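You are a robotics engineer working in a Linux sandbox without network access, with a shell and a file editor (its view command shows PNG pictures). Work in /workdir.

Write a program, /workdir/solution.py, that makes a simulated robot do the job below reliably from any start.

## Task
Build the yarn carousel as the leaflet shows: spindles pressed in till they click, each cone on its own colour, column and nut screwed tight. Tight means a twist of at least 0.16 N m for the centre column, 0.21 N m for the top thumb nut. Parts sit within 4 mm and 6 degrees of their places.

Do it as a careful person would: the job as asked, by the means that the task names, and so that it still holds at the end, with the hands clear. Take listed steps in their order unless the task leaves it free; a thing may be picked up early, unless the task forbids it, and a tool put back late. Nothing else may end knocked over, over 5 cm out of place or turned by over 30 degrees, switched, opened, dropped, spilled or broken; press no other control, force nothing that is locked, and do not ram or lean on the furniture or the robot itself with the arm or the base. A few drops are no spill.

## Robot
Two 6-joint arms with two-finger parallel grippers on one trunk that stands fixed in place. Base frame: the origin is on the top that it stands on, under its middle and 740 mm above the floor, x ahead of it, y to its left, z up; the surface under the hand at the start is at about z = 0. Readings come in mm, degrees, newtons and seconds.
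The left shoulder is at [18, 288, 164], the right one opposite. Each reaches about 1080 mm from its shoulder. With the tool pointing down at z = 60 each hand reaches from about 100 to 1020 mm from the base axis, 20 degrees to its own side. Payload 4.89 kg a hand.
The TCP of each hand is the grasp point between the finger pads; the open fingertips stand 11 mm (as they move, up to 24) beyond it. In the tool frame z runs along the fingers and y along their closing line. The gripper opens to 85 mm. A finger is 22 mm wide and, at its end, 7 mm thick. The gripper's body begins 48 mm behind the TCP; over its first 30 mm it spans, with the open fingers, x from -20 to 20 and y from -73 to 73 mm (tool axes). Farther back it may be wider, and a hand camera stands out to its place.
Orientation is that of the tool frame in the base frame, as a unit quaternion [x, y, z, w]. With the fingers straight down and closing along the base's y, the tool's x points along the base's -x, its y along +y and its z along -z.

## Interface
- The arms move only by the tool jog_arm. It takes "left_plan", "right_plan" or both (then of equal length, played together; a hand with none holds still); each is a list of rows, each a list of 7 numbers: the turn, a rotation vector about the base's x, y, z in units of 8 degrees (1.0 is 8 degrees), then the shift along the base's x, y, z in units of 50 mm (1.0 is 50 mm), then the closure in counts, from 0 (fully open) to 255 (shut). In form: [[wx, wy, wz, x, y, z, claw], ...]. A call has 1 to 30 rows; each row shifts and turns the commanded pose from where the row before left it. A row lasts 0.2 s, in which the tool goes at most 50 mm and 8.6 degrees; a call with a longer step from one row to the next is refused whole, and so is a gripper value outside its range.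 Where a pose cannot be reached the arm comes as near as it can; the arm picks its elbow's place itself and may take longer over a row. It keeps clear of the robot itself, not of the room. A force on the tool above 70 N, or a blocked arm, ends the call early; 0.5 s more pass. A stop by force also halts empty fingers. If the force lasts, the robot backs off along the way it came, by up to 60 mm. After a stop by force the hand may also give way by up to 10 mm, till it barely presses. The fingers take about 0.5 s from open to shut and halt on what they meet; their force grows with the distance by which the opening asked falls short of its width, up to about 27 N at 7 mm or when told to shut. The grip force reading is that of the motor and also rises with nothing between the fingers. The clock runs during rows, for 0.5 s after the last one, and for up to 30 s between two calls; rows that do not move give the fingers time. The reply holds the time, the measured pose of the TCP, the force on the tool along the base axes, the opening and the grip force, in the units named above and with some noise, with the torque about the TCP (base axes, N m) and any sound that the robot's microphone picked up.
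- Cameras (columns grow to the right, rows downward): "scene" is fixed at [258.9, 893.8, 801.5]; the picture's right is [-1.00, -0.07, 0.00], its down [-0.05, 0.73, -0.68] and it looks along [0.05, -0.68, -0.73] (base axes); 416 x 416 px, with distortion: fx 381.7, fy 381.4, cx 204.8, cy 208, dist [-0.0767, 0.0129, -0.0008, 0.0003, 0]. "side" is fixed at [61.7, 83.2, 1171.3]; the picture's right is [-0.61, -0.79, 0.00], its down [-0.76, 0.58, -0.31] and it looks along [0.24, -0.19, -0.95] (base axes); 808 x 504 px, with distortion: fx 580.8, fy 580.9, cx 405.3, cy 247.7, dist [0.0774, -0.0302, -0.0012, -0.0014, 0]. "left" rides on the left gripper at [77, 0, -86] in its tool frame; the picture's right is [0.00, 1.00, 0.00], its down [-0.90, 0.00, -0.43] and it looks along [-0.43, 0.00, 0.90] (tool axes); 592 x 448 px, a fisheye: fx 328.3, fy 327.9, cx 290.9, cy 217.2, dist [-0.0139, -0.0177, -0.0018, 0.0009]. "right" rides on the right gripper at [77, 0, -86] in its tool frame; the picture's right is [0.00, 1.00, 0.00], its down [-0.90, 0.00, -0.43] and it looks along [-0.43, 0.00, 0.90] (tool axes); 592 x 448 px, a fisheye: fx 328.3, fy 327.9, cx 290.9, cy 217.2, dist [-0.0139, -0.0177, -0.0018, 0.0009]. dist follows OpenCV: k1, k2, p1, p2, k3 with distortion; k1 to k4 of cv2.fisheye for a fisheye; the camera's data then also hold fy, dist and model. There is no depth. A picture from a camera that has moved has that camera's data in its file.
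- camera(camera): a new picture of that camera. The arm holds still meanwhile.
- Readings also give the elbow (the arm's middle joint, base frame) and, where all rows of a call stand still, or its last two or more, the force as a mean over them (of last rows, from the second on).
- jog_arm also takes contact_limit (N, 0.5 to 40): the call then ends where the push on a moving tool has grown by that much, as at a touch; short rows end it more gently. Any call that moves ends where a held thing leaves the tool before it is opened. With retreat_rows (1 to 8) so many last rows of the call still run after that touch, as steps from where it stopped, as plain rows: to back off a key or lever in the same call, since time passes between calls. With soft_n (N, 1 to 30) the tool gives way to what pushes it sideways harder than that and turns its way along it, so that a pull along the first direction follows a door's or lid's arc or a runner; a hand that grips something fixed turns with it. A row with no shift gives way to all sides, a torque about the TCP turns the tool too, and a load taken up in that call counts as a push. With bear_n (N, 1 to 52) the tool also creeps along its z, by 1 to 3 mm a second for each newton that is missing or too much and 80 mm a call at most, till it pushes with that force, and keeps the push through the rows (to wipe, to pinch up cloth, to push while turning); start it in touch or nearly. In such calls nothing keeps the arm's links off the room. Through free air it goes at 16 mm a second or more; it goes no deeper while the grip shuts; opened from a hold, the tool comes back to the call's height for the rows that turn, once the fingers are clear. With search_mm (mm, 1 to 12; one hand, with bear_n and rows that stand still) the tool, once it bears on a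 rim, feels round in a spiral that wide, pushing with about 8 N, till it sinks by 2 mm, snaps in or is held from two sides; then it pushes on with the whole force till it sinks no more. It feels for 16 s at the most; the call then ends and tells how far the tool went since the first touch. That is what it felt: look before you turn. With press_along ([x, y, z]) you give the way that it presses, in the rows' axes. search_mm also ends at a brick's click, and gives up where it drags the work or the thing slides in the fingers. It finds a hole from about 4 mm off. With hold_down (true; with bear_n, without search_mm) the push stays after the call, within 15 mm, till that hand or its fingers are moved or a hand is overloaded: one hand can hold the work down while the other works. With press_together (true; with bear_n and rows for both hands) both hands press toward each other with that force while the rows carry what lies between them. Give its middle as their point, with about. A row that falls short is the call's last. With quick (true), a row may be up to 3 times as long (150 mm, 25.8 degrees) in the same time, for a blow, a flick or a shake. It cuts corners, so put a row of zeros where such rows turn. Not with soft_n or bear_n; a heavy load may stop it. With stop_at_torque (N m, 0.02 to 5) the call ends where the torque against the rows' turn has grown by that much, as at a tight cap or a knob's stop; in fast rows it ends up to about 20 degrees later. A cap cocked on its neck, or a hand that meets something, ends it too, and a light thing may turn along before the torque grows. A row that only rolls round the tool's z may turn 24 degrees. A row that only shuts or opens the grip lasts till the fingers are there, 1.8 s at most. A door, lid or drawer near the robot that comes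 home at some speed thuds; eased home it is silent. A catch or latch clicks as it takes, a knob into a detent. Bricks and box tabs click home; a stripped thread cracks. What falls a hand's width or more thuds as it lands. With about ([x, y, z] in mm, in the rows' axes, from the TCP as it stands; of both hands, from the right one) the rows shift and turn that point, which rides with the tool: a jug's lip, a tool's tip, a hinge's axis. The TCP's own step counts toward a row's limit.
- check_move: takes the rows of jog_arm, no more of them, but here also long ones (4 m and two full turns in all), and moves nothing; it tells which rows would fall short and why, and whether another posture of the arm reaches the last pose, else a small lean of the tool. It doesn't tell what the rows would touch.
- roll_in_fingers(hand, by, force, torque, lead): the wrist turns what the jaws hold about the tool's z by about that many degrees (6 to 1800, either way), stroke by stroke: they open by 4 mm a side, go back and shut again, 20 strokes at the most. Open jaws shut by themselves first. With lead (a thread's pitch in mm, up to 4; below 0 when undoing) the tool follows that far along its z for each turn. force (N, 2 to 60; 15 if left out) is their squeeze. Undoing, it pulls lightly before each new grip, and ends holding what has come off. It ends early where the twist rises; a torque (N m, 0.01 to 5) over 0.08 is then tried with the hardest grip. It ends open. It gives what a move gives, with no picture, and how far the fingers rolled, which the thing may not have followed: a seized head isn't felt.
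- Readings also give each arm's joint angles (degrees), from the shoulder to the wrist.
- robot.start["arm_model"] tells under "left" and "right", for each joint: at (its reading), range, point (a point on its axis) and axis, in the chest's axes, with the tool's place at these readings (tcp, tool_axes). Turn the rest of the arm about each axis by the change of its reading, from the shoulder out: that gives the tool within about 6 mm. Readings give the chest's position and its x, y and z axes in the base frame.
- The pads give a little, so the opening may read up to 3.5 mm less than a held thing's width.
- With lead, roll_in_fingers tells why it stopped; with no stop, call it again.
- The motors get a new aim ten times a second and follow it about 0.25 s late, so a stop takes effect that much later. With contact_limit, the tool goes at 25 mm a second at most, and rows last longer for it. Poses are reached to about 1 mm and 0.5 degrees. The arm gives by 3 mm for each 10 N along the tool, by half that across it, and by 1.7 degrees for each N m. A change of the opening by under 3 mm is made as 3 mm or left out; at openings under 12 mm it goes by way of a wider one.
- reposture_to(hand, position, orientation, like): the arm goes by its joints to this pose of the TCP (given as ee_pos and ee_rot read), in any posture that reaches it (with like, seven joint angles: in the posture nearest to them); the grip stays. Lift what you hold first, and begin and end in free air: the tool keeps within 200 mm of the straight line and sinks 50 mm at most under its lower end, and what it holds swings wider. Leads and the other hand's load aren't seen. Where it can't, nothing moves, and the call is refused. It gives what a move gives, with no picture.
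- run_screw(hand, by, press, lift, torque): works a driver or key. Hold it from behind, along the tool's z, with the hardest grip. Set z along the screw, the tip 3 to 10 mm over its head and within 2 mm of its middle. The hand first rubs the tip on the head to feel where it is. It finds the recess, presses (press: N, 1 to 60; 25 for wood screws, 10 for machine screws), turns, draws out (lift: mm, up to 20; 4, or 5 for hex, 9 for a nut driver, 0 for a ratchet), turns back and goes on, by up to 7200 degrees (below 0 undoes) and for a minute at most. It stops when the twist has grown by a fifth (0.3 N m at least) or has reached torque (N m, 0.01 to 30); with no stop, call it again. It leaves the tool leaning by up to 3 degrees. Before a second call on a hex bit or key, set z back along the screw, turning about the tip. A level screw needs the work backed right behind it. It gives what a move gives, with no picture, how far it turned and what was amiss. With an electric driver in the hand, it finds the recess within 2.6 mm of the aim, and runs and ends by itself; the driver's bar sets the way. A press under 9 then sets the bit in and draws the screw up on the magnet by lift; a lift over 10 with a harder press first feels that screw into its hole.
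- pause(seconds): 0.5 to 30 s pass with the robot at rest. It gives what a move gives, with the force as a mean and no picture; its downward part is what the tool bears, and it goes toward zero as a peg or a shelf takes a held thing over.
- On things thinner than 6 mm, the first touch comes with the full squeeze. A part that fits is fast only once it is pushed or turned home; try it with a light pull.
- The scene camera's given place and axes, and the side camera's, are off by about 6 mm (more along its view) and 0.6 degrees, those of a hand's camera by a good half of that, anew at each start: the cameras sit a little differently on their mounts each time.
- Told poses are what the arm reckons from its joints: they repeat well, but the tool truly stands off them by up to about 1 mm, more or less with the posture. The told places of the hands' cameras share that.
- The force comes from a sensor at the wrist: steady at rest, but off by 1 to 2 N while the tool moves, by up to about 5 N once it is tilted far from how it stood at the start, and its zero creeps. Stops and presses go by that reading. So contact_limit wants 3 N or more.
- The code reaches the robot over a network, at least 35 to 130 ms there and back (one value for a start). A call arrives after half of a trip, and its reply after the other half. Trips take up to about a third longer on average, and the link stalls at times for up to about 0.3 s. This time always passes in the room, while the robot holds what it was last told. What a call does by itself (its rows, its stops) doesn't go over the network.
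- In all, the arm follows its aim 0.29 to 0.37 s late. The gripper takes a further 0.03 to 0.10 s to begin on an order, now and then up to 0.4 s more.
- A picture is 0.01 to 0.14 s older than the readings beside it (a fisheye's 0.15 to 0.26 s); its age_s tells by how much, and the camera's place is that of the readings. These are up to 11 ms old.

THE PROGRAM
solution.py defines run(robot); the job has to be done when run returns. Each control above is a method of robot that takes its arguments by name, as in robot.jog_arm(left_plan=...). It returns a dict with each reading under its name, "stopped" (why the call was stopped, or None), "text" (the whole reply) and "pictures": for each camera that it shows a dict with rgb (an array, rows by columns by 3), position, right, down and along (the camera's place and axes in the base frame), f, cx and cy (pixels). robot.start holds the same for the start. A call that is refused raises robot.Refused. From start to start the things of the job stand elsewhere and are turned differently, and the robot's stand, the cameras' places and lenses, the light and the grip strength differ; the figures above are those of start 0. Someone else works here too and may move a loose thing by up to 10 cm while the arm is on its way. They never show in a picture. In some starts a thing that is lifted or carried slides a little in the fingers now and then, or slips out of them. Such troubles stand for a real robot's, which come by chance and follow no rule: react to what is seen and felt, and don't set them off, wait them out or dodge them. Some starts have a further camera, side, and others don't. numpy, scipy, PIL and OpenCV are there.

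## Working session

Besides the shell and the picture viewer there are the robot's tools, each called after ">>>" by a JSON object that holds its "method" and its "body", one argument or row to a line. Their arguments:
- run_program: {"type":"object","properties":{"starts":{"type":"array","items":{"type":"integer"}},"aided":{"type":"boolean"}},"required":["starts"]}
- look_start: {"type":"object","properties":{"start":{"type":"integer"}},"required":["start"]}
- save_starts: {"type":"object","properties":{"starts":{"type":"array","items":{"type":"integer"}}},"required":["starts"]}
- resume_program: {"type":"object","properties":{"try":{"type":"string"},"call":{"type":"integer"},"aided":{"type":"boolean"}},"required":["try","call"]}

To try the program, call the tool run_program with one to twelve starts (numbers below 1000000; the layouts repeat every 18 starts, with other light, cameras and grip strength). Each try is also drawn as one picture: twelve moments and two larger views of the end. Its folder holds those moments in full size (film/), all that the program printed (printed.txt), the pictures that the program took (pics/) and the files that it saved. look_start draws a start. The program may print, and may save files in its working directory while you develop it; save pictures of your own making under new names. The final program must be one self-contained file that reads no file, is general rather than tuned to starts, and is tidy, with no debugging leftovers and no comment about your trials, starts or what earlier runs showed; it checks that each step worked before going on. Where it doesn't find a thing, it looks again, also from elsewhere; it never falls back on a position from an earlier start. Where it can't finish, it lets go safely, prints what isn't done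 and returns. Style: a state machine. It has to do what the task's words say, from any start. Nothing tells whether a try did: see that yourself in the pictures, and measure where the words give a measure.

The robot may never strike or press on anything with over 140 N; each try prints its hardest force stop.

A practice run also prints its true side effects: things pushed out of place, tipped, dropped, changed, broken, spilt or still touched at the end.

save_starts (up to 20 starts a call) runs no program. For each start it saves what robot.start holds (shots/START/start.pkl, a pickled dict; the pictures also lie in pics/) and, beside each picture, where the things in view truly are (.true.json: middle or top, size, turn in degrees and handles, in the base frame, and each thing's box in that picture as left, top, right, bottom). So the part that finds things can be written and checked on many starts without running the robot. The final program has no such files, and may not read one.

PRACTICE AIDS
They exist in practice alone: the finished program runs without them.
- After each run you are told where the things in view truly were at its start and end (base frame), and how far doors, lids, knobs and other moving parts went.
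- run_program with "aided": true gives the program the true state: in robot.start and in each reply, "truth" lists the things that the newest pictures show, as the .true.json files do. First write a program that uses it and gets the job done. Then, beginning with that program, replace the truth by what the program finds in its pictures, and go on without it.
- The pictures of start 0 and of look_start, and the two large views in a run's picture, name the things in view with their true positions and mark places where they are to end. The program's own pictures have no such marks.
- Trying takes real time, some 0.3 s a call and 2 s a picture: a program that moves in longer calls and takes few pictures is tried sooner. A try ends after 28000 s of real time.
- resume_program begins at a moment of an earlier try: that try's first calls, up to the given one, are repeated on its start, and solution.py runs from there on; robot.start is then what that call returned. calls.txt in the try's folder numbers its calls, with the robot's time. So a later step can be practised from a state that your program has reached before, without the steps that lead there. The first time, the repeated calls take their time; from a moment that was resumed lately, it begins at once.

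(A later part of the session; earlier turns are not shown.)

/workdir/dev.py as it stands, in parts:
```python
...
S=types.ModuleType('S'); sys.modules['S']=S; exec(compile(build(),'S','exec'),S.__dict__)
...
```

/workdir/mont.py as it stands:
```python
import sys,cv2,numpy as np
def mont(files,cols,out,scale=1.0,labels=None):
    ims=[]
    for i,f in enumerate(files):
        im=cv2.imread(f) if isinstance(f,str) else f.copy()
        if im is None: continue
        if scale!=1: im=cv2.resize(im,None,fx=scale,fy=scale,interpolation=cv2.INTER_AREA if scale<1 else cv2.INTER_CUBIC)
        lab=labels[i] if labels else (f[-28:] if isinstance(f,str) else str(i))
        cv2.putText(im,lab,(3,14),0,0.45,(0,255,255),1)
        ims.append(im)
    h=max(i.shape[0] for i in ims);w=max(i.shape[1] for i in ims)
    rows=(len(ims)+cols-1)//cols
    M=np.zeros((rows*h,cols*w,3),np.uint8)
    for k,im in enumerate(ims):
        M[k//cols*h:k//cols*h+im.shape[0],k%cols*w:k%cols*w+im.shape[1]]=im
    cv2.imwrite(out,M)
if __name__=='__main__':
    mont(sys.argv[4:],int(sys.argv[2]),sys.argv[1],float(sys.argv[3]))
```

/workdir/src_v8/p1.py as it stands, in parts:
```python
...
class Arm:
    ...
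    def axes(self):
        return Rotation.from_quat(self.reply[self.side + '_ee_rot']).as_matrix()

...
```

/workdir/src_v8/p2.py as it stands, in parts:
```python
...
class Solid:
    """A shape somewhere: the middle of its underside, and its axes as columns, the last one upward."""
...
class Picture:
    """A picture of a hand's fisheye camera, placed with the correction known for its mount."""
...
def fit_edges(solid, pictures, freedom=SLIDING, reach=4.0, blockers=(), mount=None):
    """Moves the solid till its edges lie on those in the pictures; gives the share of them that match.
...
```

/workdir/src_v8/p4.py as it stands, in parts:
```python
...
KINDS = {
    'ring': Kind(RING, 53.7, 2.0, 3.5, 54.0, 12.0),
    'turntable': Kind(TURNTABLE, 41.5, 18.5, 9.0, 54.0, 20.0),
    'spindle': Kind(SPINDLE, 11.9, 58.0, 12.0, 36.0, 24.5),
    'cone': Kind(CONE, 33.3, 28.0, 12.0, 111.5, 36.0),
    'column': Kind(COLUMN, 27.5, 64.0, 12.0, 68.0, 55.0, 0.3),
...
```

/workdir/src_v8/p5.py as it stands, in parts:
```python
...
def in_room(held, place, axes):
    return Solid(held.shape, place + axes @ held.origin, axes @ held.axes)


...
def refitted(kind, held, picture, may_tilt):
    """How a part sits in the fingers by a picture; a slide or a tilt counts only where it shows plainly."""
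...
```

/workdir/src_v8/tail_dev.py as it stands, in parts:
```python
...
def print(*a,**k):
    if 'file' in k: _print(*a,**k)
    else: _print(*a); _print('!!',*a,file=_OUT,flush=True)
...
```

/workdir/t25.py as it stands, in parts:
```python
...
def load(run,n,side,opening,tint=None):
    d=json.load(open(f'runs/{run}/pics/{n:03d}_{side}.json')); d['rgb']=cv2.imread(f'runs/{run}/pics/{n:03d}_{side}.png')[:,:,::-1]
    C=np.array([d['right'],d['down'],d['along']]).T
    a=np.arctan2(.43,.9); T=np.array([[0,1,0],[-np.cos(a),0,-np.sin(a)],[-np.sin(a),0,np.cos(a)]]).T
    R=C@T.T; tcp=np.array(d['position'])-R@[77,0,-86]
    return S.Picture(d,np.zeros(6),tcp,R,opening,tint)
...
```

View /workdir/v/e126.png

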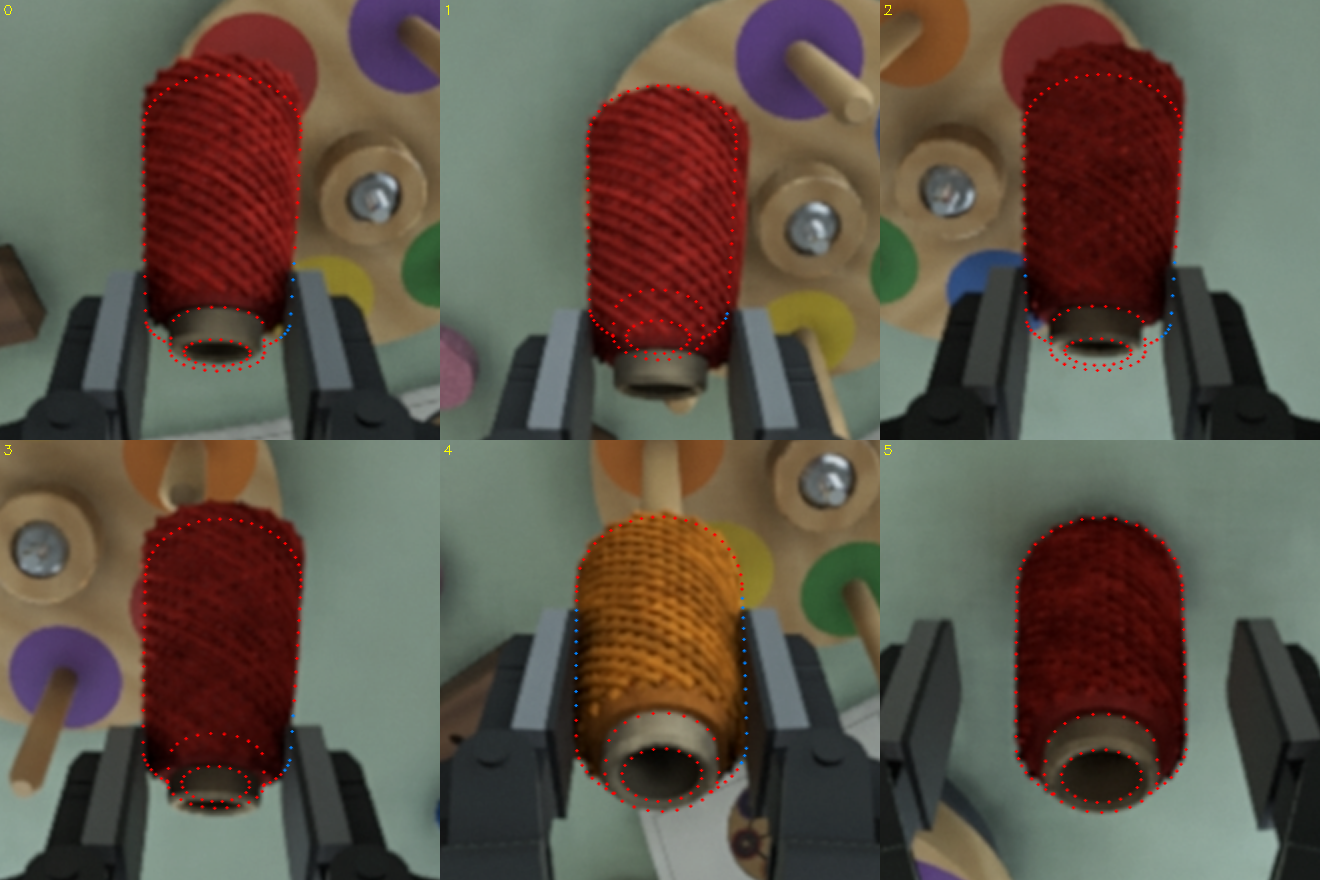

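```bash
cd /workdir && for s in 117 120 128; do echo == $s; python3 - <<E
import json,glob,numpy as np
from t25 import load
out=[]
for f in sorted(glob.glob('runs/040_start$s/pics/*.json')):
    n,side=f.split('/')[-1][:-5].split('_')
    if side in('left','right') and int(n)>84:
        d=json.load(open(f)); C=np.array([d['right'],d['down'],d['along']]).T
        a=np.arctan2(.43,.9); T=np.array([[0,1,0],[-np.cos(a),0,-np.sin(a)],[-np.sin(a),0,np.cos(a)]]).T
        t=np.array(d['position'])-C@T.T@[77,0,-86]
        out.append(f"{n}{side[0]}:{t[0]:.0f},{t[1]:.0f},{t[2]:.0f}")
print(' '.join(out))
E
done
```

```text
== 117
090l:300,600,60 098l:299,600,51 102l:300,599,22 110l:359,56,115 120l:359,57,64 124l:358,56,129 127l:274,289,80 130l:274,289,41 136l:358,56,135 146l:358,57,98 149l:401,-110,147 153l:398,-109,94 158l:417,76,143 179l:402,-151,146 182l:399,-150,93 188l:369,117,140 208l:405,-193,147 211l:400,-192,93 216l:311,96,141 220l:312,97,142 241r:409,-234,147 245r:407,-234,94 250r:301,35,144 270r:412,-277,146 273r:412,-276,92 275r:411,-276,94 280r:352,-6,141 300r:413,-317,146 303r:415,-316,93 308r:409,16,140 330l:221,76,111 333l:221,77,50 335l:220,78,51 340l:420,78,186 350l:417,79,144 353l:255,-75,112 356l:252,-75,50 362l:368,117,186 371l:368,118,144 376r:270,-308,113 384l:292,589,368 387l:500,546,367 390l:508,282,367 393l:323,241,368 396l:163,150,368 401r:296,-590,368 404r:503,-547,368 407r:510,-283,368 410r:326,-242,368 414r:165,-151,368 419l:389,89,170 422l:420,15,159 425l:309,90,165 428l:340,15,169 432l:374,30,173 467r:228,-284,112 470r:213,-288,53 475r:206,-157,75 482r:201,-159,112 486r:201,-159,51 492r:312,95,188 501r:313,96,143 506r:572,-311,113 509r:573,-309,52 514r:304,34,188 523r:304,34,145 527r:320,-404,112 530r:320,-404,51 535r:353,-5,187 544r:354,-6,145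 555r:61,-187,112 559r:53,-201,53 564r:104,-115,75 571r:101,-121,112 574r:102,-120,52 579r:411,18,188 589r:411,19,145 594l:433,203,175 597l:434,203,87 602l:361,55,180 615l:360,56,227 618l:521,469,63 621l:521,469,26 623l:521,469,26 627l:354,59,235 636l:355,60,200 637l:355,60,200 642r:315,-184,62 645r:314,-183,24 651r:361,56,231 660r:362,57,216 663r:495,-299,73 666r:497,-298,26 671r:363,56,235 685r:362,57,242
== 120
090l:299,601,60 098l:301,600,52 101l:300,601,22 107l:186,109,114 118l:186,109,64 121l:185,109,130 125l:340,308,80 128l:341,307,41 134l:185,110,134 143l:180,111,98 146l:435,-75,147 150l:435,-74,93 155l:234,149,142 176l:435,-116,147 179l:435,-116,94 185l:176,173,143 205l:433,-159,146 208l:433,-158,92 210l:435,-158,94 216l:126,134,142 235l:433,-199,146 238l:434,-198,93 244l:133,76,142 266r:434,-244,148 269r:434,-245,94 274r:191,47,143 294r:434,-285,147 297r:434,-286,93 299r:435,-286,95 304r:242,86,142 326l:380,82,111 329l:379,82,50 331l:378,80,51 336l:232,152,186 346l:230,152,144 349l:535,-232,112 352l:536,-231,51 357l:171,172,187 367l:172,173,145 380r:277,-302,112 383r:262,-301,53 385r:260,-302,54 391r:344,-342,75 398r:340,-341,113 401r:341,-342,51 407r:126,130,187 416r:126,129,145 419r:330,-144,112 422r:330,-144,51 428r:137,68,187 437r:138,68,145 440r:629,-304,113 447l:294,591,368 451l:501,547,368 454l:508,284,368 457l:324,242,367 460l:164,151,368 465r:294,-590,368 468r:501,-547,368 471r:509,-283,368 474r:325,-242,368 477r:164,-151,368 481r:245,225,281 484r:228,95,169 487r:209,127,171 491r:654,-246,112 494r:654,-248,51 500r:197,48,187 510r:196,48,145 513r:213,-215,112 516r:213,-215,51 521r:243,89,187 531r:243,89,143 536l:485,356,176 539l:485,353,88 544l:183,110,181 558l:185,111,226 561l:428,499,63 564l:429,498,26 566l:429,498,26 570l:185,106,233 579l:186,107,200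 580l:186,106,200 583l:352,-226,63 586l:353,-225,24 596r:352,-181,169 599r:424,-211,158 602r:293,-238,164 605r:368,-268,168 608r:381,-233,171 613l:352,-226,62 616l:352,-225,25 622l:184,112,233 631l:183,111,216 636r:242,-390,69 639r:218,-390,28 644r:345,-342,48 651r:340,-340,74 654r:340,-341,27 660r:183,110,235 675r:185,109,242
== 128
086l:250,402,48 089l:239,396,24 095l:343,320,60 104l:340,320,52 107l:341,319,22 113l:245,-46,116 124l:245,-46,64 127l:245,-46,130 131l:142,209,80 134l:135,214,43 141l:343,504,81 149l:245,-46,129 153l:341,501,80 156l:341,500,40 164l:317,537,169 167l:396,551,158 171l:297,459,164 174l:378,473,169 177l:371,509,171 182l:246,-47,130 185l:342,500,80 189l:341,500,41 195l:245,-47,134 205l:245,-48,98 211r:337,-231,148 214r:337,-232,95 220r:303,-59,144 239r:334,-273,149 243r:335,-274,94 248r:284,-0,144 268r:330,-316,148 271r:330,-316,94 277r:222,12,144 297r:326,-356,149 300r:327,-357,95 306r:181,-36,146 325r:323,-399,146 329r:323,-399,94 335r:202,-95,144 390r:320,-441,147 394r:318,-442,92 399r:263,-105,140 418r:414,-381,111 421r:414,-382,50 423r:414,-381,51 428r:303,-59,188 438r:303,-57,144 441r:387,-70,112 444r:387,-70,51 449r:280,2,187 459r:280,2,145 462r:381,-154,113 465r:381,-156,52 470r:217,10,189 480r:217,10,145 483r:84,-124,112 486r:85,-125,51 491r:180,-38,187 500r:181,-39,145 512r:254,-329,112 515r:239,-331,53 520r:443,-321,75 527r:438,-319,113 530r:438,-321,51 536r:204,-96,188 545r:205,-96,145 548r:518,-252,112 551r:518,-253,51 556r:266,-104,187 566r:265,-105,145 571l:386,218,175 574l:386,218,87 579l:244,-47,180 594l:245,-47,226 597l:467,364,63 600l:468,364,26 602l:468,364,26 608l:467,409,168 611l:540,378,157 614l:409,352,163 617l:484,321,167 620l:497,357,171 623l:475,366,61 627l:475,365,24 629l:476,364,26 631l:476,364,26 635l:250,-46,232 644l:250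,-47,200 645l:250,-47,200 650r:491,-401,62 653r:492,-402,25 655r:493,-403,25 660r:242,-45,233 669r:244,-47,216 672r:272,-483,72 675r:262,-484,29 680r:323,-563,51 687r:319,-559,73 690r:319,-560,26 695r:241,-47,234 711r:243,-47,242
```

```bash
cd /workdir && A=runs/040_start117/pics; B=runs/040_start120/pics; C=runs/040_start128/pics; python3 mont.py v/f.png 4 0.6 $A/216_left.png $A/220_left.png $A/376_right.png $A/467_right.png $B/586_left.png $B/596_right.png $B/616_left.png $B/440_right.png $C/156_left.png $C/164_left.png $C/602_left.png $C/608_left.png; for s in 120:570:586 128:150:160; do :; done; grep -v check_move runs/040_start128/calls.txt | sed -n '118,135p' | tr '\n' ';'
```

```text
159 281.6 s camera;160 283.8 s jog_arm;161 286.3 s jog_arm;163 291.2 s jog_arm;164 295.4 s jog_arm;165 295.5 s camera;166 297.3 s jog_arm;167 298.4 s jog_arm;168 299.5 s jog_arm;169 302.9 s jog_arm;170 305.2 s jog_arm;171 307.3 s jog_arm;172 308.8 s jog_arm;173 310.9 s jog_arm;174 311.0 s camera;176 316.5 s jog_arm;178 320.7 s jog_arm;179 320.8 s camera;
```

View /workdir/v/f.png

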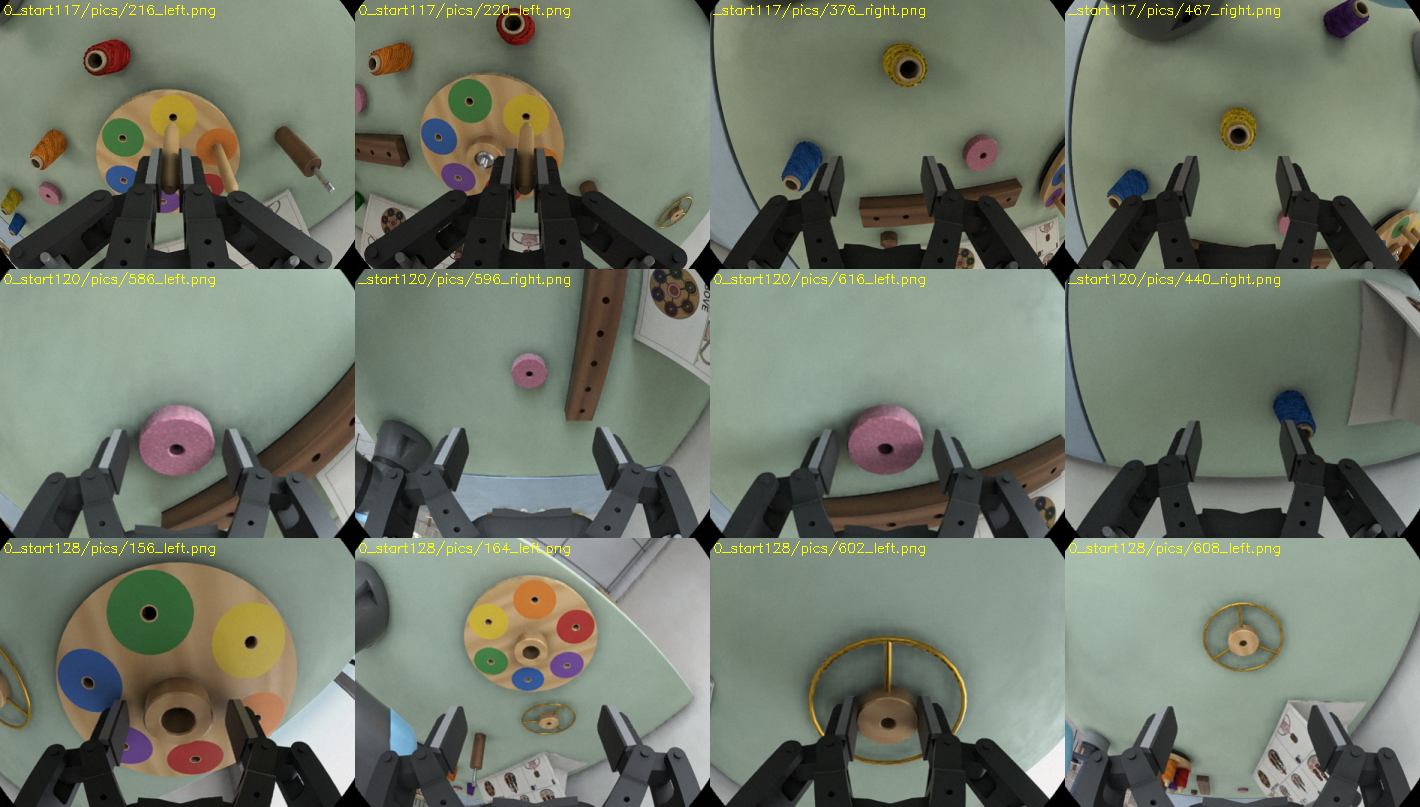

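```bash
cd /workdir && cat data.py; cat > t29.py <<'E'
import glob,pickle,cv2,numpy as np,sys,collections
from dev import S
np.set_printoptions(precision=1,suppress=True,linewidth=200)
def kind_of(name): return [k for n,k in S.KINDS.items() if n in name][0] if 'spindle' not in name else S.KINDS['spindle']
def entries(pats):
    for pat in pats:
        for f in sorted(glob.glob(f'runs/{pat}*/log.pkl')):
            for i,e in enumerate(pickle.load(open(f,'rb'))):
                if e['held'] is not None and e['tag'] in('align','set_down'): yield f.split('/')[1],i,e
def PP(e):
    d=dict(e['pic']); d['rgb']=cv2.imdecode(d['rgb'],1)
    return S.Picture(d,e['mount'],e['place'],e['axes'],e['opening'],e['tint'])
if __name__=='__main__':
    sh=collections.defaultdict(list); keep=[]
    for run,i,e in entries(['032','033','034','035','039']):
        k=kind_of(e['part']); p=PP(e); held=S.Solid(k.shape,*e['held']); axes=p.tool_axes
        g=S.in_room(held,p.tcp,axes); shifts=[np.r_[s,0,0,0] for s in (0.25*axes[:,0],0.4*axes[:,1],0.2*S.UP)]
        s=S.fit_edges(g,[p],np.array(shifts+[np.zeros(6),np.r_[0,0,0,0.1*g.axis]]).T,reach=3.)
        name=e['part'].split()[0] if 'spindle' in e['part'] else e['part'].split()[-1]
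        sh[name].append(s)
        if s<0.55: keep.append((run,i,e,s)); print(run,i,e['tag'],e['part'],round(s,2),'op',e['opening'],'refit moves',S.refitted(k,held,p,True).origin-held.origin)
    for n,v in sh.items(): print(n,len(v),np.percentile(v,[0,1,5,25,50])*100)
    pickle.dump(keep,open('low.pkl','wb'))
E
time python3 t29.py
```

```text
import pickle,cv2,glob,numpy as np
def logs(pat='runs/018_start*'):
    out={}
    for d in sorted(glob.glob(pat)):
        L=pickle.load(open(d+'/log.pkl','rb'))
        for e in L: e['pic']['rgb']=cv2.imdecode(e['pic']['rgb'],1)
        out[int(d.split('start')[-1])]=L
    return out
032_start63 26 set_down thrust ring 0.4 op 51.7 refit moves [0.4 0.4 0.4]
032_start63 105 set_down thumb nut 0.16 op 31.6 refit moves [-4.   0.1  1.4]
032_start64 81 set_down felt pad 0.31 op 42.8 refit moves [0. 0. 0.]
032_start64 84 align felt pad 0.26 op 43.1 refit moves [0. 0. 0.]
032_start65 42 align spindle on red 0.38 op 11.6 refit moves [0. 0. 0.]
032_start65 58 align spindle on orange 0.46 op 12.1 refit moves [ 5.9  0.3 -0.4]
032_start65 68 align red cone 0.44 op 34.0 refit moves [ 0.   1.5 -0.1]
032_start65 100 set_down felt pad 0.21 op 42.0 refit moves [0. 0. 0.]
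032_start66 78 set_down felt pad 0.38 op 42.1 refit moves [0. 0. 0.]
032_start66 81 align felt pad 0.45 op 41.6 refit moves [ 0.2 -0.1  0.1]
032_start66 95 align thumb nut 0.41 op 31.7 refit moves [-2.4  0.1 -0.5]
032_start67 80 align centre column 0.52 op 28.1 refit moves [-0.  -0.3 -0. ]
032_start67 91 set_down felt pad 0.48 op 42.1 refit moves [-0.   0.1  0. ]
032_start67 101 align felt pad 0.48 op 41.6 refit moves [-0.1  0.1 -0. ]
032_start68 38 align spindle on red 0.32 op 12.1 refit moves [0. 0. 0.]
032_start68 78 align felt pad 0.47 op 41.7 refit moves [ 0. -0.  0.]
032_start68 97 set_down thumb nut 0.45 op 31.6 refit moves [ 0.1  0.2 -0. ]
032_start68 100 align thumb nut 0.2 op 31.6 refit moves [0. 0. 0.]
032_start69 56 align spindle on red 0.14 op 11.9 refit moves [0. 0. 0.]
032_start69 92 align centre column 0.37 op 27.5 refit moves [0. 0. 0.]
032_start69 115 align thumb nut 0.55 op 32.0 refit moves [-0.1 -0.2 -0. ]
032_start70 94 align felt pad 0.19 op 42.9 refit moves [0. 0. 0.]
032_start70 98 set_down thumb nut 0.4 op 31.2 refit moves [0. 0. 0.]
032_start70 101 align thumb nut 0.27 op 31.5 refit moves [0. 0. 0.]
032_start70 102 align thumb nut 0.47 op 31.5 refit moves [0.2 0.5 1.6]
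033_start71 20 set_down thrust ring 0.42 op 51.5 refit moves [-0.2 -0.2  1.5]
033_start71 48 align spindle on purple 0.32 op 12.0 refit moves [-3.1  0.9  0.1]
033_start71 51 align red cone 0.34 op 33.5 refit moves [ 1.4  0.4 -0.2]
033_start71 59 align yellow cone 0.34 op 32.8 refit moves [0. 0. 0.]
033_start71 75 align centre column 0.39 op 27.6 refit moves [0. 0. 0.]
033_start71 83 align felt pad 0.51 op 42.1 refit moves [-0.1  0.2 -0. ]
033_start72 95 align thumb nut 0.47 op 31.7 refit moves [ 2.3  0.1 -0.2]
033_start73 82 align centre column 0.52 op 27.6 refit moves [ 0.  -0.5  0. ]
033_start73 91 align felt pad 0.31 op 42.8 refit moves [0. 0. 0.]
033_start74 20 set_down thrust ring 0.54 op 54.1 refit moves [-0.6 -0.3  1.3]
033_start74 60 align orange cone 0.23 op 32.0 refit moves [ 0.1 -1.3  3.1]
033_start74 110 align felt pad 0.49 op 42.9 refit moves [0.2 0.1 0.1]
033_start75 66 align blue cone 0.33 op 33.6 refit moves [ 0.2 -0.2  1.6]
033_start75 82 align felt pad 0.42 op 42.4 refit moves [ 0.1 -0.2  0. ]
033_start75 89 align thumb nut 0.52 op 31.6 refit moves [ 0.  -0.2  1.5]
033_start76 23 align thrust ring 0.53 op 51.2 refit moves [-0.1 -0.2  1.5]
033_start76 92 align purple cone 0.37 op 33.3 refit moves [0. 0. 0.]
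033_start76 96 align centre column 0.47 op 27.5 refit moves [ 0.  -0.4  0. ]
033_start76 111 set_down felt pad 0.37 op 42.2 refit moves [0. 0. 0.]
033_start76 118 set_down thumb nut 0.41 op 32.0 refit moves [-1.1  0.4  2.6]
033_start77 74 align blue cone 0.55 op 33.3 refit moves [ 0.1 -0.1  1.5]
033_start77 91 align felt pad 0.4 op 42.0 refit moves [0.1 0.  1.5]
033_start78 71 align centre column 0.53 op 28.0 refit moves [0.1 0.6 0. ]
033_start78 82 align felt pad 0.5 op 41.6 refit moves [ 0.1 -0.1  0. ]
033_start80 39 align spindle on yellow 0.47 op 11.6 refit moves [-0.   0.1 -0. ]
033_start80 49 align spindle on purple 0.34 op 12.0 refit moves [0. 0. 0.]
033_start80 66 align yellow cone 0.43 op 32.3 refit moves [-0.1  0.2 -0. ]
033_start81 36 align thrust ring 0.08 op 51.2 refit moves [0. 0. 0.]
033_start81 88 align purple cone 0.47 op 32.0 refit moves [-0.2 -0.1  2.9]
033_start84 86 align felt pad 0.37 op 42.3 refit moves [0. 0. 0.]
034_start82 58 align orange cone 0.39 op 32.3 refit moves [-1.  -1.3  0. ]
034_start82 87 set_down felt pad 0.48 op 43.3 refit moves [0.1 0.3 0. ]
034_start82 90 align felt pad 0.26 op 43.3 refit moves [0. 0. 0.]
034_start83 90 set_down felt pad 0.36 op 42.4 refit moves [0. 0. 0.]
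034_start83 93 align felt pad 0.54 op 42.0 refit moves [0.  0.2 0. ]
034_start85 93 set_down felt pad 0.52 op 42.3 refit moves [ 0.2 -0.1  0.1]
034_start85 96 align felt pad 0.49 op 42.8 refit moves [-0. -0.  0.]
034_start86 94 set_down felt pad 0.33 op 42.4 refit moves [0. 0. 0.]
034_start86 97 align felt pad 0.44 op 42.4 refit moves [0.1 0.3 0. ]
034_start87 50 align spindle on yellow 0.27 op 12.1 refit moves [0. 0. 0.]
034_start87 53 align spindle on green 0.41 op 11.6 refit moves [0.  0.2 0. ]
034_start87 57 align spindle on blue 0.33 op 11.6 refit moves [0. 0. 0.]
034_start87 61 align spindle on purple 0.31 op 12.1 refit moves [0. 0. 0.]
034_start87 76 align green cone 0.4 op 32.5 refit moves [-0.1 -0.1 -0.1]
034_start87 80 align blue cone 0.38 op 34.0 refit moves [0. 0. 0.]
034_start87 84 align purple cone 0.31 op 31.6 refit moves [0. 0. 0.]
034_start87 85 align purple cone 0.33 op 31.3 refit moves [ 0.1 -0.4  6. ]
034_start87 98 align felt pad 0.42 op 42.0 refit moves [-0.1 -0.2 -0. ]
034_start87 105 align thumb nut 0.41 op 31.6 refit moves [-0.  0. -0.]
034_start88 34 align spindle on orange 0.31 op 12.0 refit moves [-3.7 -0.2 -0.1]
034_start88 69 align green cone 0.38 op 33.5 refit moves [0. 0. 0.]
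034_start88 73 align blue cone 0.38 op 32.4 refit moves [0. 0. 0.]
034_start88 81 align centre column 0.54 op 27.9 refit moves [0.1 0.5 0.1]
034_start88 90 align felt pad 0.47 op 42.8 refit moves [-0.1  0.2 -0.1]
034_start89 88 align felt pad 0.48 op 41.5 refit moves [-0.   0.1 -0. ]
034_start90 21 align thrust ring 0.18 op 53.5 refit moves [ 0.3  0.4 -0.1]
034_start90 49 align spindle on blue 0.19 op 12.0 refit moves [-2.1  0.6 -0. ]
034_start90 52 align spindle on purple 0.33 op 12.0 refit moves [-2.6  0.9  0. ]
034_start90 59 set_down orange cone 0.38 op 31.9 refit moves [-2.4  0.8 -1.4]
034_start90 66 align yellow cone 0.31 op 33.6 refit moves [0. 0. 0.]
034_start90 73 align green cone 0.48 op 33.1 refit moves [ 1.1 -0.1 -0.1]
034_start90 94 align felt pad 0.52 op 41.5 refit moves [ 0.  -0.1  0. ]
034_start91 91 align yarn guide 0.41 op 40.0 refit moves [0.1 0.3 1.5]
034_start91 102 align felt pad 0.52 op 42.2 refit moves [0.  0.1 0. ]
034_start92 39 align spindle on orange 0.43 op 12.0 refit moves [-0.7  1.   0.1]
034_start92 45 align spindle on green 0.47 op 12.0 refit moves [-0. -0.  0.]
034_start92 92 align blue cone 0.51 op 33.5 refit moves [-0.2  0.5 -0.2]
034_start92 109 align felt pad 0.46 op 42.0 refit moves [-0.1  0.2 -0.1]
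034_start94 77 align purple cone 0.36 op 33.2 refit moves [ 0.2 -0.2  1.6]
034_start94 81 align centre column 0.36 op 27.6 refit moves [0. 0. 0.]
034_start94 91 align yarn guide 0.18 op 39.9 refit moves [ 0.1 -0.2  1.5]
034_start94 95 set_down felt pad 0.4 op 42.0 refit moves [0.1 0.1 0. ]
034_start97 87 align purple cone 0.28 op 33.6 refit moves [ 0.2 -0.4  1.6]
034_start97 91 align centre column 0.51 op 27.6 refit moves [0.1 0.1 0. ]
034_start97 105 align felt pad 0.45 op 42.0 refit moves [ 0.1 -0.2  0. ]
034_start97 109 align thumb nut 0.45 op 32.1 refit moves [ 0.1 -0.1  0.1]
035_start101 39 align spindle on yellow 0.54 op 12.2 refit moves [-0.   0.2 -0. ]
035_start101 96 set_down felt pad 0.39 op 42.6 refit moves [0. 0. 0.]
035_start101 99 align felt pad 0.52 op 42.9 refit moves [-0.1  0.  -0. ]
035_start103 71 align centre column 0.53 op 27.9 refit moves [ 0.  -0.1 -0. ]
035_start103 92 set_down felt pad 0.5 op 41.6 refit moves [-0.  -0.2  0. ]
035_start103 95 align felt pad 0.46 op 42.5 refit moves [-0.1  0.2 -0. ]
035_start106 40 align spindle on yellow 0.43 op 12.1 refit moves [ 0.  -0.5  0. ]
035_start106 57 align red cone 0.31 op 33.2 refit moves [ 0.2 -0.8  1.6]
035_start106 65 align yellow cone 0.45 op 33.7 refit moves [-0.1 -1.2  1.5]
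035_start106 94 align felt pad 0.33 op 42.5 refit moves [0. 0. 0.]
035_start106 101 align thumb nut 0.16 op 31.9 refit moves [0. 0. 0.]
035_start110 37 align spindle on red 0.11 op 11.5 refit moves [-1.3 -1.   0. ]
035_start110 40 align spindle on orange 0.54 op 11.5 refit moves [ 0.  -0.8  0. ]
035_start110 43 align spindle on yellow 0.27 op 11.8 refit moves [ 0.  -1.   1.5]
035_start110 46 align spindle on green 0.16 op 11.8 refit moves [0. 0. 0.]
035_start110 75 align blue cone 0.29 op 33.7 refit moves [ 0.2 -1.1  1.6]
035_start110 98 align felt pad 0.4 op 41.4 refit moves [0. 0. 0.]
035_start110 102 set_down thumb nut 0.36 op 31.4 refit moves [0. 0. 0.]
035_start110 105 align thumb nut 0.39 op 31.4 refit moves [-0.  -0.2  1.5]
035_start115 65 set_down yellow cone 0.48 op 33.1 refit moves [-1.1  0.7 -1.7]
035_start115 98 align felt pad 0.51 op 41.5 refit moves [0.1 0.1 0.1]
035_start93 32 align spindle on red 0.39 op 11.9 refit moves [0. 0. 0.]
035_start93 41 align spindle on green 0.47 op 11.9 refit moves [11.3  0.4 -0.8]
035_start93 47 align spindle on purple 0.53 op 11.5 refit moves [-0.  -0.6  0. ]
035_start93 67 align blue cone 0.33 op 33.6 refit moves [0. 0. 0.]
035_start93 86 align felt pad 0.26 op 43.0 refit moves [0. 0. 0.]
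035_start93 93 align thumb nut 0.55 op 31.8 refit moves [ 0.2 -0.4  0.1]
035_start95 55 align orange cone 0.3 op 33.2 refit moves [0. 0. 0.]
035_start95 96 align felt pad 0.17 op 42.4 refit moves [0. 0. 0.]
035_start95 100 align thumb nut 0.55 op 32.0 refit moves [ 2.2  0.1 -0.2]
035_start96 41 align spindle on blue 0.29 op 11.5 refit moves [0. 0. 0.]
035_start96 48 align red cone 0.39 op 33.6 refit moves [-0.1  1.3  1.5]
035_start96 52 align orange cone 0.41 op 33.3 refit moves [-0.1 -0.1 -0. ]
035_start96 63 align green cone 0.38 op 33.6 refit moves [0. 0. 0.]
035_start96 67 align blue cone 0.37 op 32.6 refit moves [0. 0. 0.]
035_start96 93 align felt pad 0.25 op 41.9 refit moves [0. 0. 0.]
035_start98 97 align felt pad 0.31 op 42.0 refit moves [ 0.  -0.2  1.5]
035_start99 43 align spindle on green 0.47 op 12.1 refit moves [-0.5  0.7  0. ]
035_start99 79 align centre column 0.55 op 27.9 refit moves [-0.   0.3  0. ]
035_start99 90 align felt pad 0.51 op 41.9 refit moves [0.1 0.1 0. ]
039_start102 62 set_down yellow cone 0.51 op 32.3 refit moves [-0.2 -0.9  1.5]
039_start102 81 align centre column 0.53 op 27.5 refit moves [0.  0.3 0. ]
039_start104 38 align spindle on yellow 0.33 op 12.0 refit moves [0. 0. 0.]
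039_start104 41 align spindle on green 0.36 op 12.0 refit moves [0. 0. 0.]
039_start104 45 align spindle on blue 0.27 op 12.0 refit moves [0. 0. 0.]
039_start104 49 align spindle on purple 0.45 op 12.0 refit moves [-1.4  0.8 -0. ]
039_start104 53 align red cone 0.36 op 32.5 refit moves [ 1.2  1.5 -0. ]
039_start104 84 align centre column 0.27 op 27.5 refit moves [0. 0. 0.]
039_start104 94 align felt pad 0.44 op 42.8 refit moves [ 0.1 -0.1  0.1]
039_start105 52 align spindle on green 0.18 op 11.5 refit moves [0. 0. 0.]
039_start105 56 align spindle on blue 0.12 op 11.5 refit moves [0. 0. 0.]
039_start105 70 align yellow cone 0.42 op 31.9 refit moves [ 0.2 -0.5  1.6]
039_start105 82 align purple cone 0.3 op 32.4 refit moves [0. 0. 0.]
039_start105 109 align thumb nut 0.27 op 31.9 refit moves [0. 0. 0.]
039_start107 76 align centre column 0.44 op 27.6 refit moves [0.1 0.6 0.1]
039_start107 91 align felt pad 0.54 op 42.0 refit moves [0.  0.1 0. ]
039_start108 70 align green cone 0.32 op 32.4 refit moves [ 0.  -1.2  1.5]
039_start108 78 align purple cone 0.4 op 32.4 refit moves [ 0.  -0.7  1.5]
039_start109 67 align red cone 0.29 op 32.8 refit moves [-0.1 -1.3  1.4]
039_start109 71 align orange cone 0.31 op 33.7 refit moves [ 0.1 -0.8  1.5]
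039_start109 88 align purple cone 0.17 op 31.6 refit moves [ 0.6 -0.9  3.3]
039_start109 103 align felt pad 0.32 op 42.0 refit moves [0. 0. 0.]
039_start112 83 align centre column 0.48 op 27.5 refit moves [0.1 0.1 0.1]
039_start112 93 set_down felt pad 0.37 op 42.5 refit moves [0. 0. 0.]
039_start112 96 align felt pad 0.41 op 42.5 refit moves [ 0.  -0.2  0. ]
039_start112 100 set_down thumb nut 0.28 op 32.0 refit moves [0. 0. 0.]
039_start114 86 align felt pad 0.5 op 42.0 refit moves [-0.   0.2 -0. ]
039_start116 71 align green cone 0.4 op 33.2 refit moves [0. 0. 0.]
039_start118 92 set_down felt pad 0.3 op 41.9 refit moves [0. 0. 0.]
039_start118 95 align felt pad 0.44 op 42.2 refit moves [ 0.1 -0.2  0. ]
039_start118 99 align thumb nut 0.51 op 32.0 refit moves [-0.  -0.3 -0. ]
039_start121 57 align yellow cone 0.36 op 33.6 refit moves [0. 0. 0.]
039_start121 87 set_down felt pad 0.52 op 41.7 refit moves [ 0.  -0.1  0. ]
039_start121 90 align felt pad 0.44 op 42.0 refit moves [ 0.1 -0.1  0.1]
039_start151 65 set_down yellow cone 0.52 op 31.9 refit moves [-0.1 -1.5 -0.1]
039_start151 87 align centre column 0.54 op 27.4 refit moves [-0.1 -0.6 -0. ]
039_start151 101 align thumb nut 0.48 op 31.9 refit moves [ 0.1 -0.2  0.1]
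ring 86 [ 8.  16.5 53.6 79.8 85.6]
turntable 84 [62.3 67.8 76.4 80.6 83.1]
spindle 307 [11.4 16.3 33.3 71.1 81.6]
cone 353 [16.7 28.8 36.2 80.7 87.5]
column 56 [26.6 31.9 38.7 54.3 63.1]
guide 61 [18.3 31.7 69.5 84.2 88.1]
pad 69 [16.7 18.5 25.1 37.1 46.7]
nut 87 [15.9 16.2 27.1 56.5 75. ]
real	1m37.420s
user	1m29.779s
sys	0m6.510s
```

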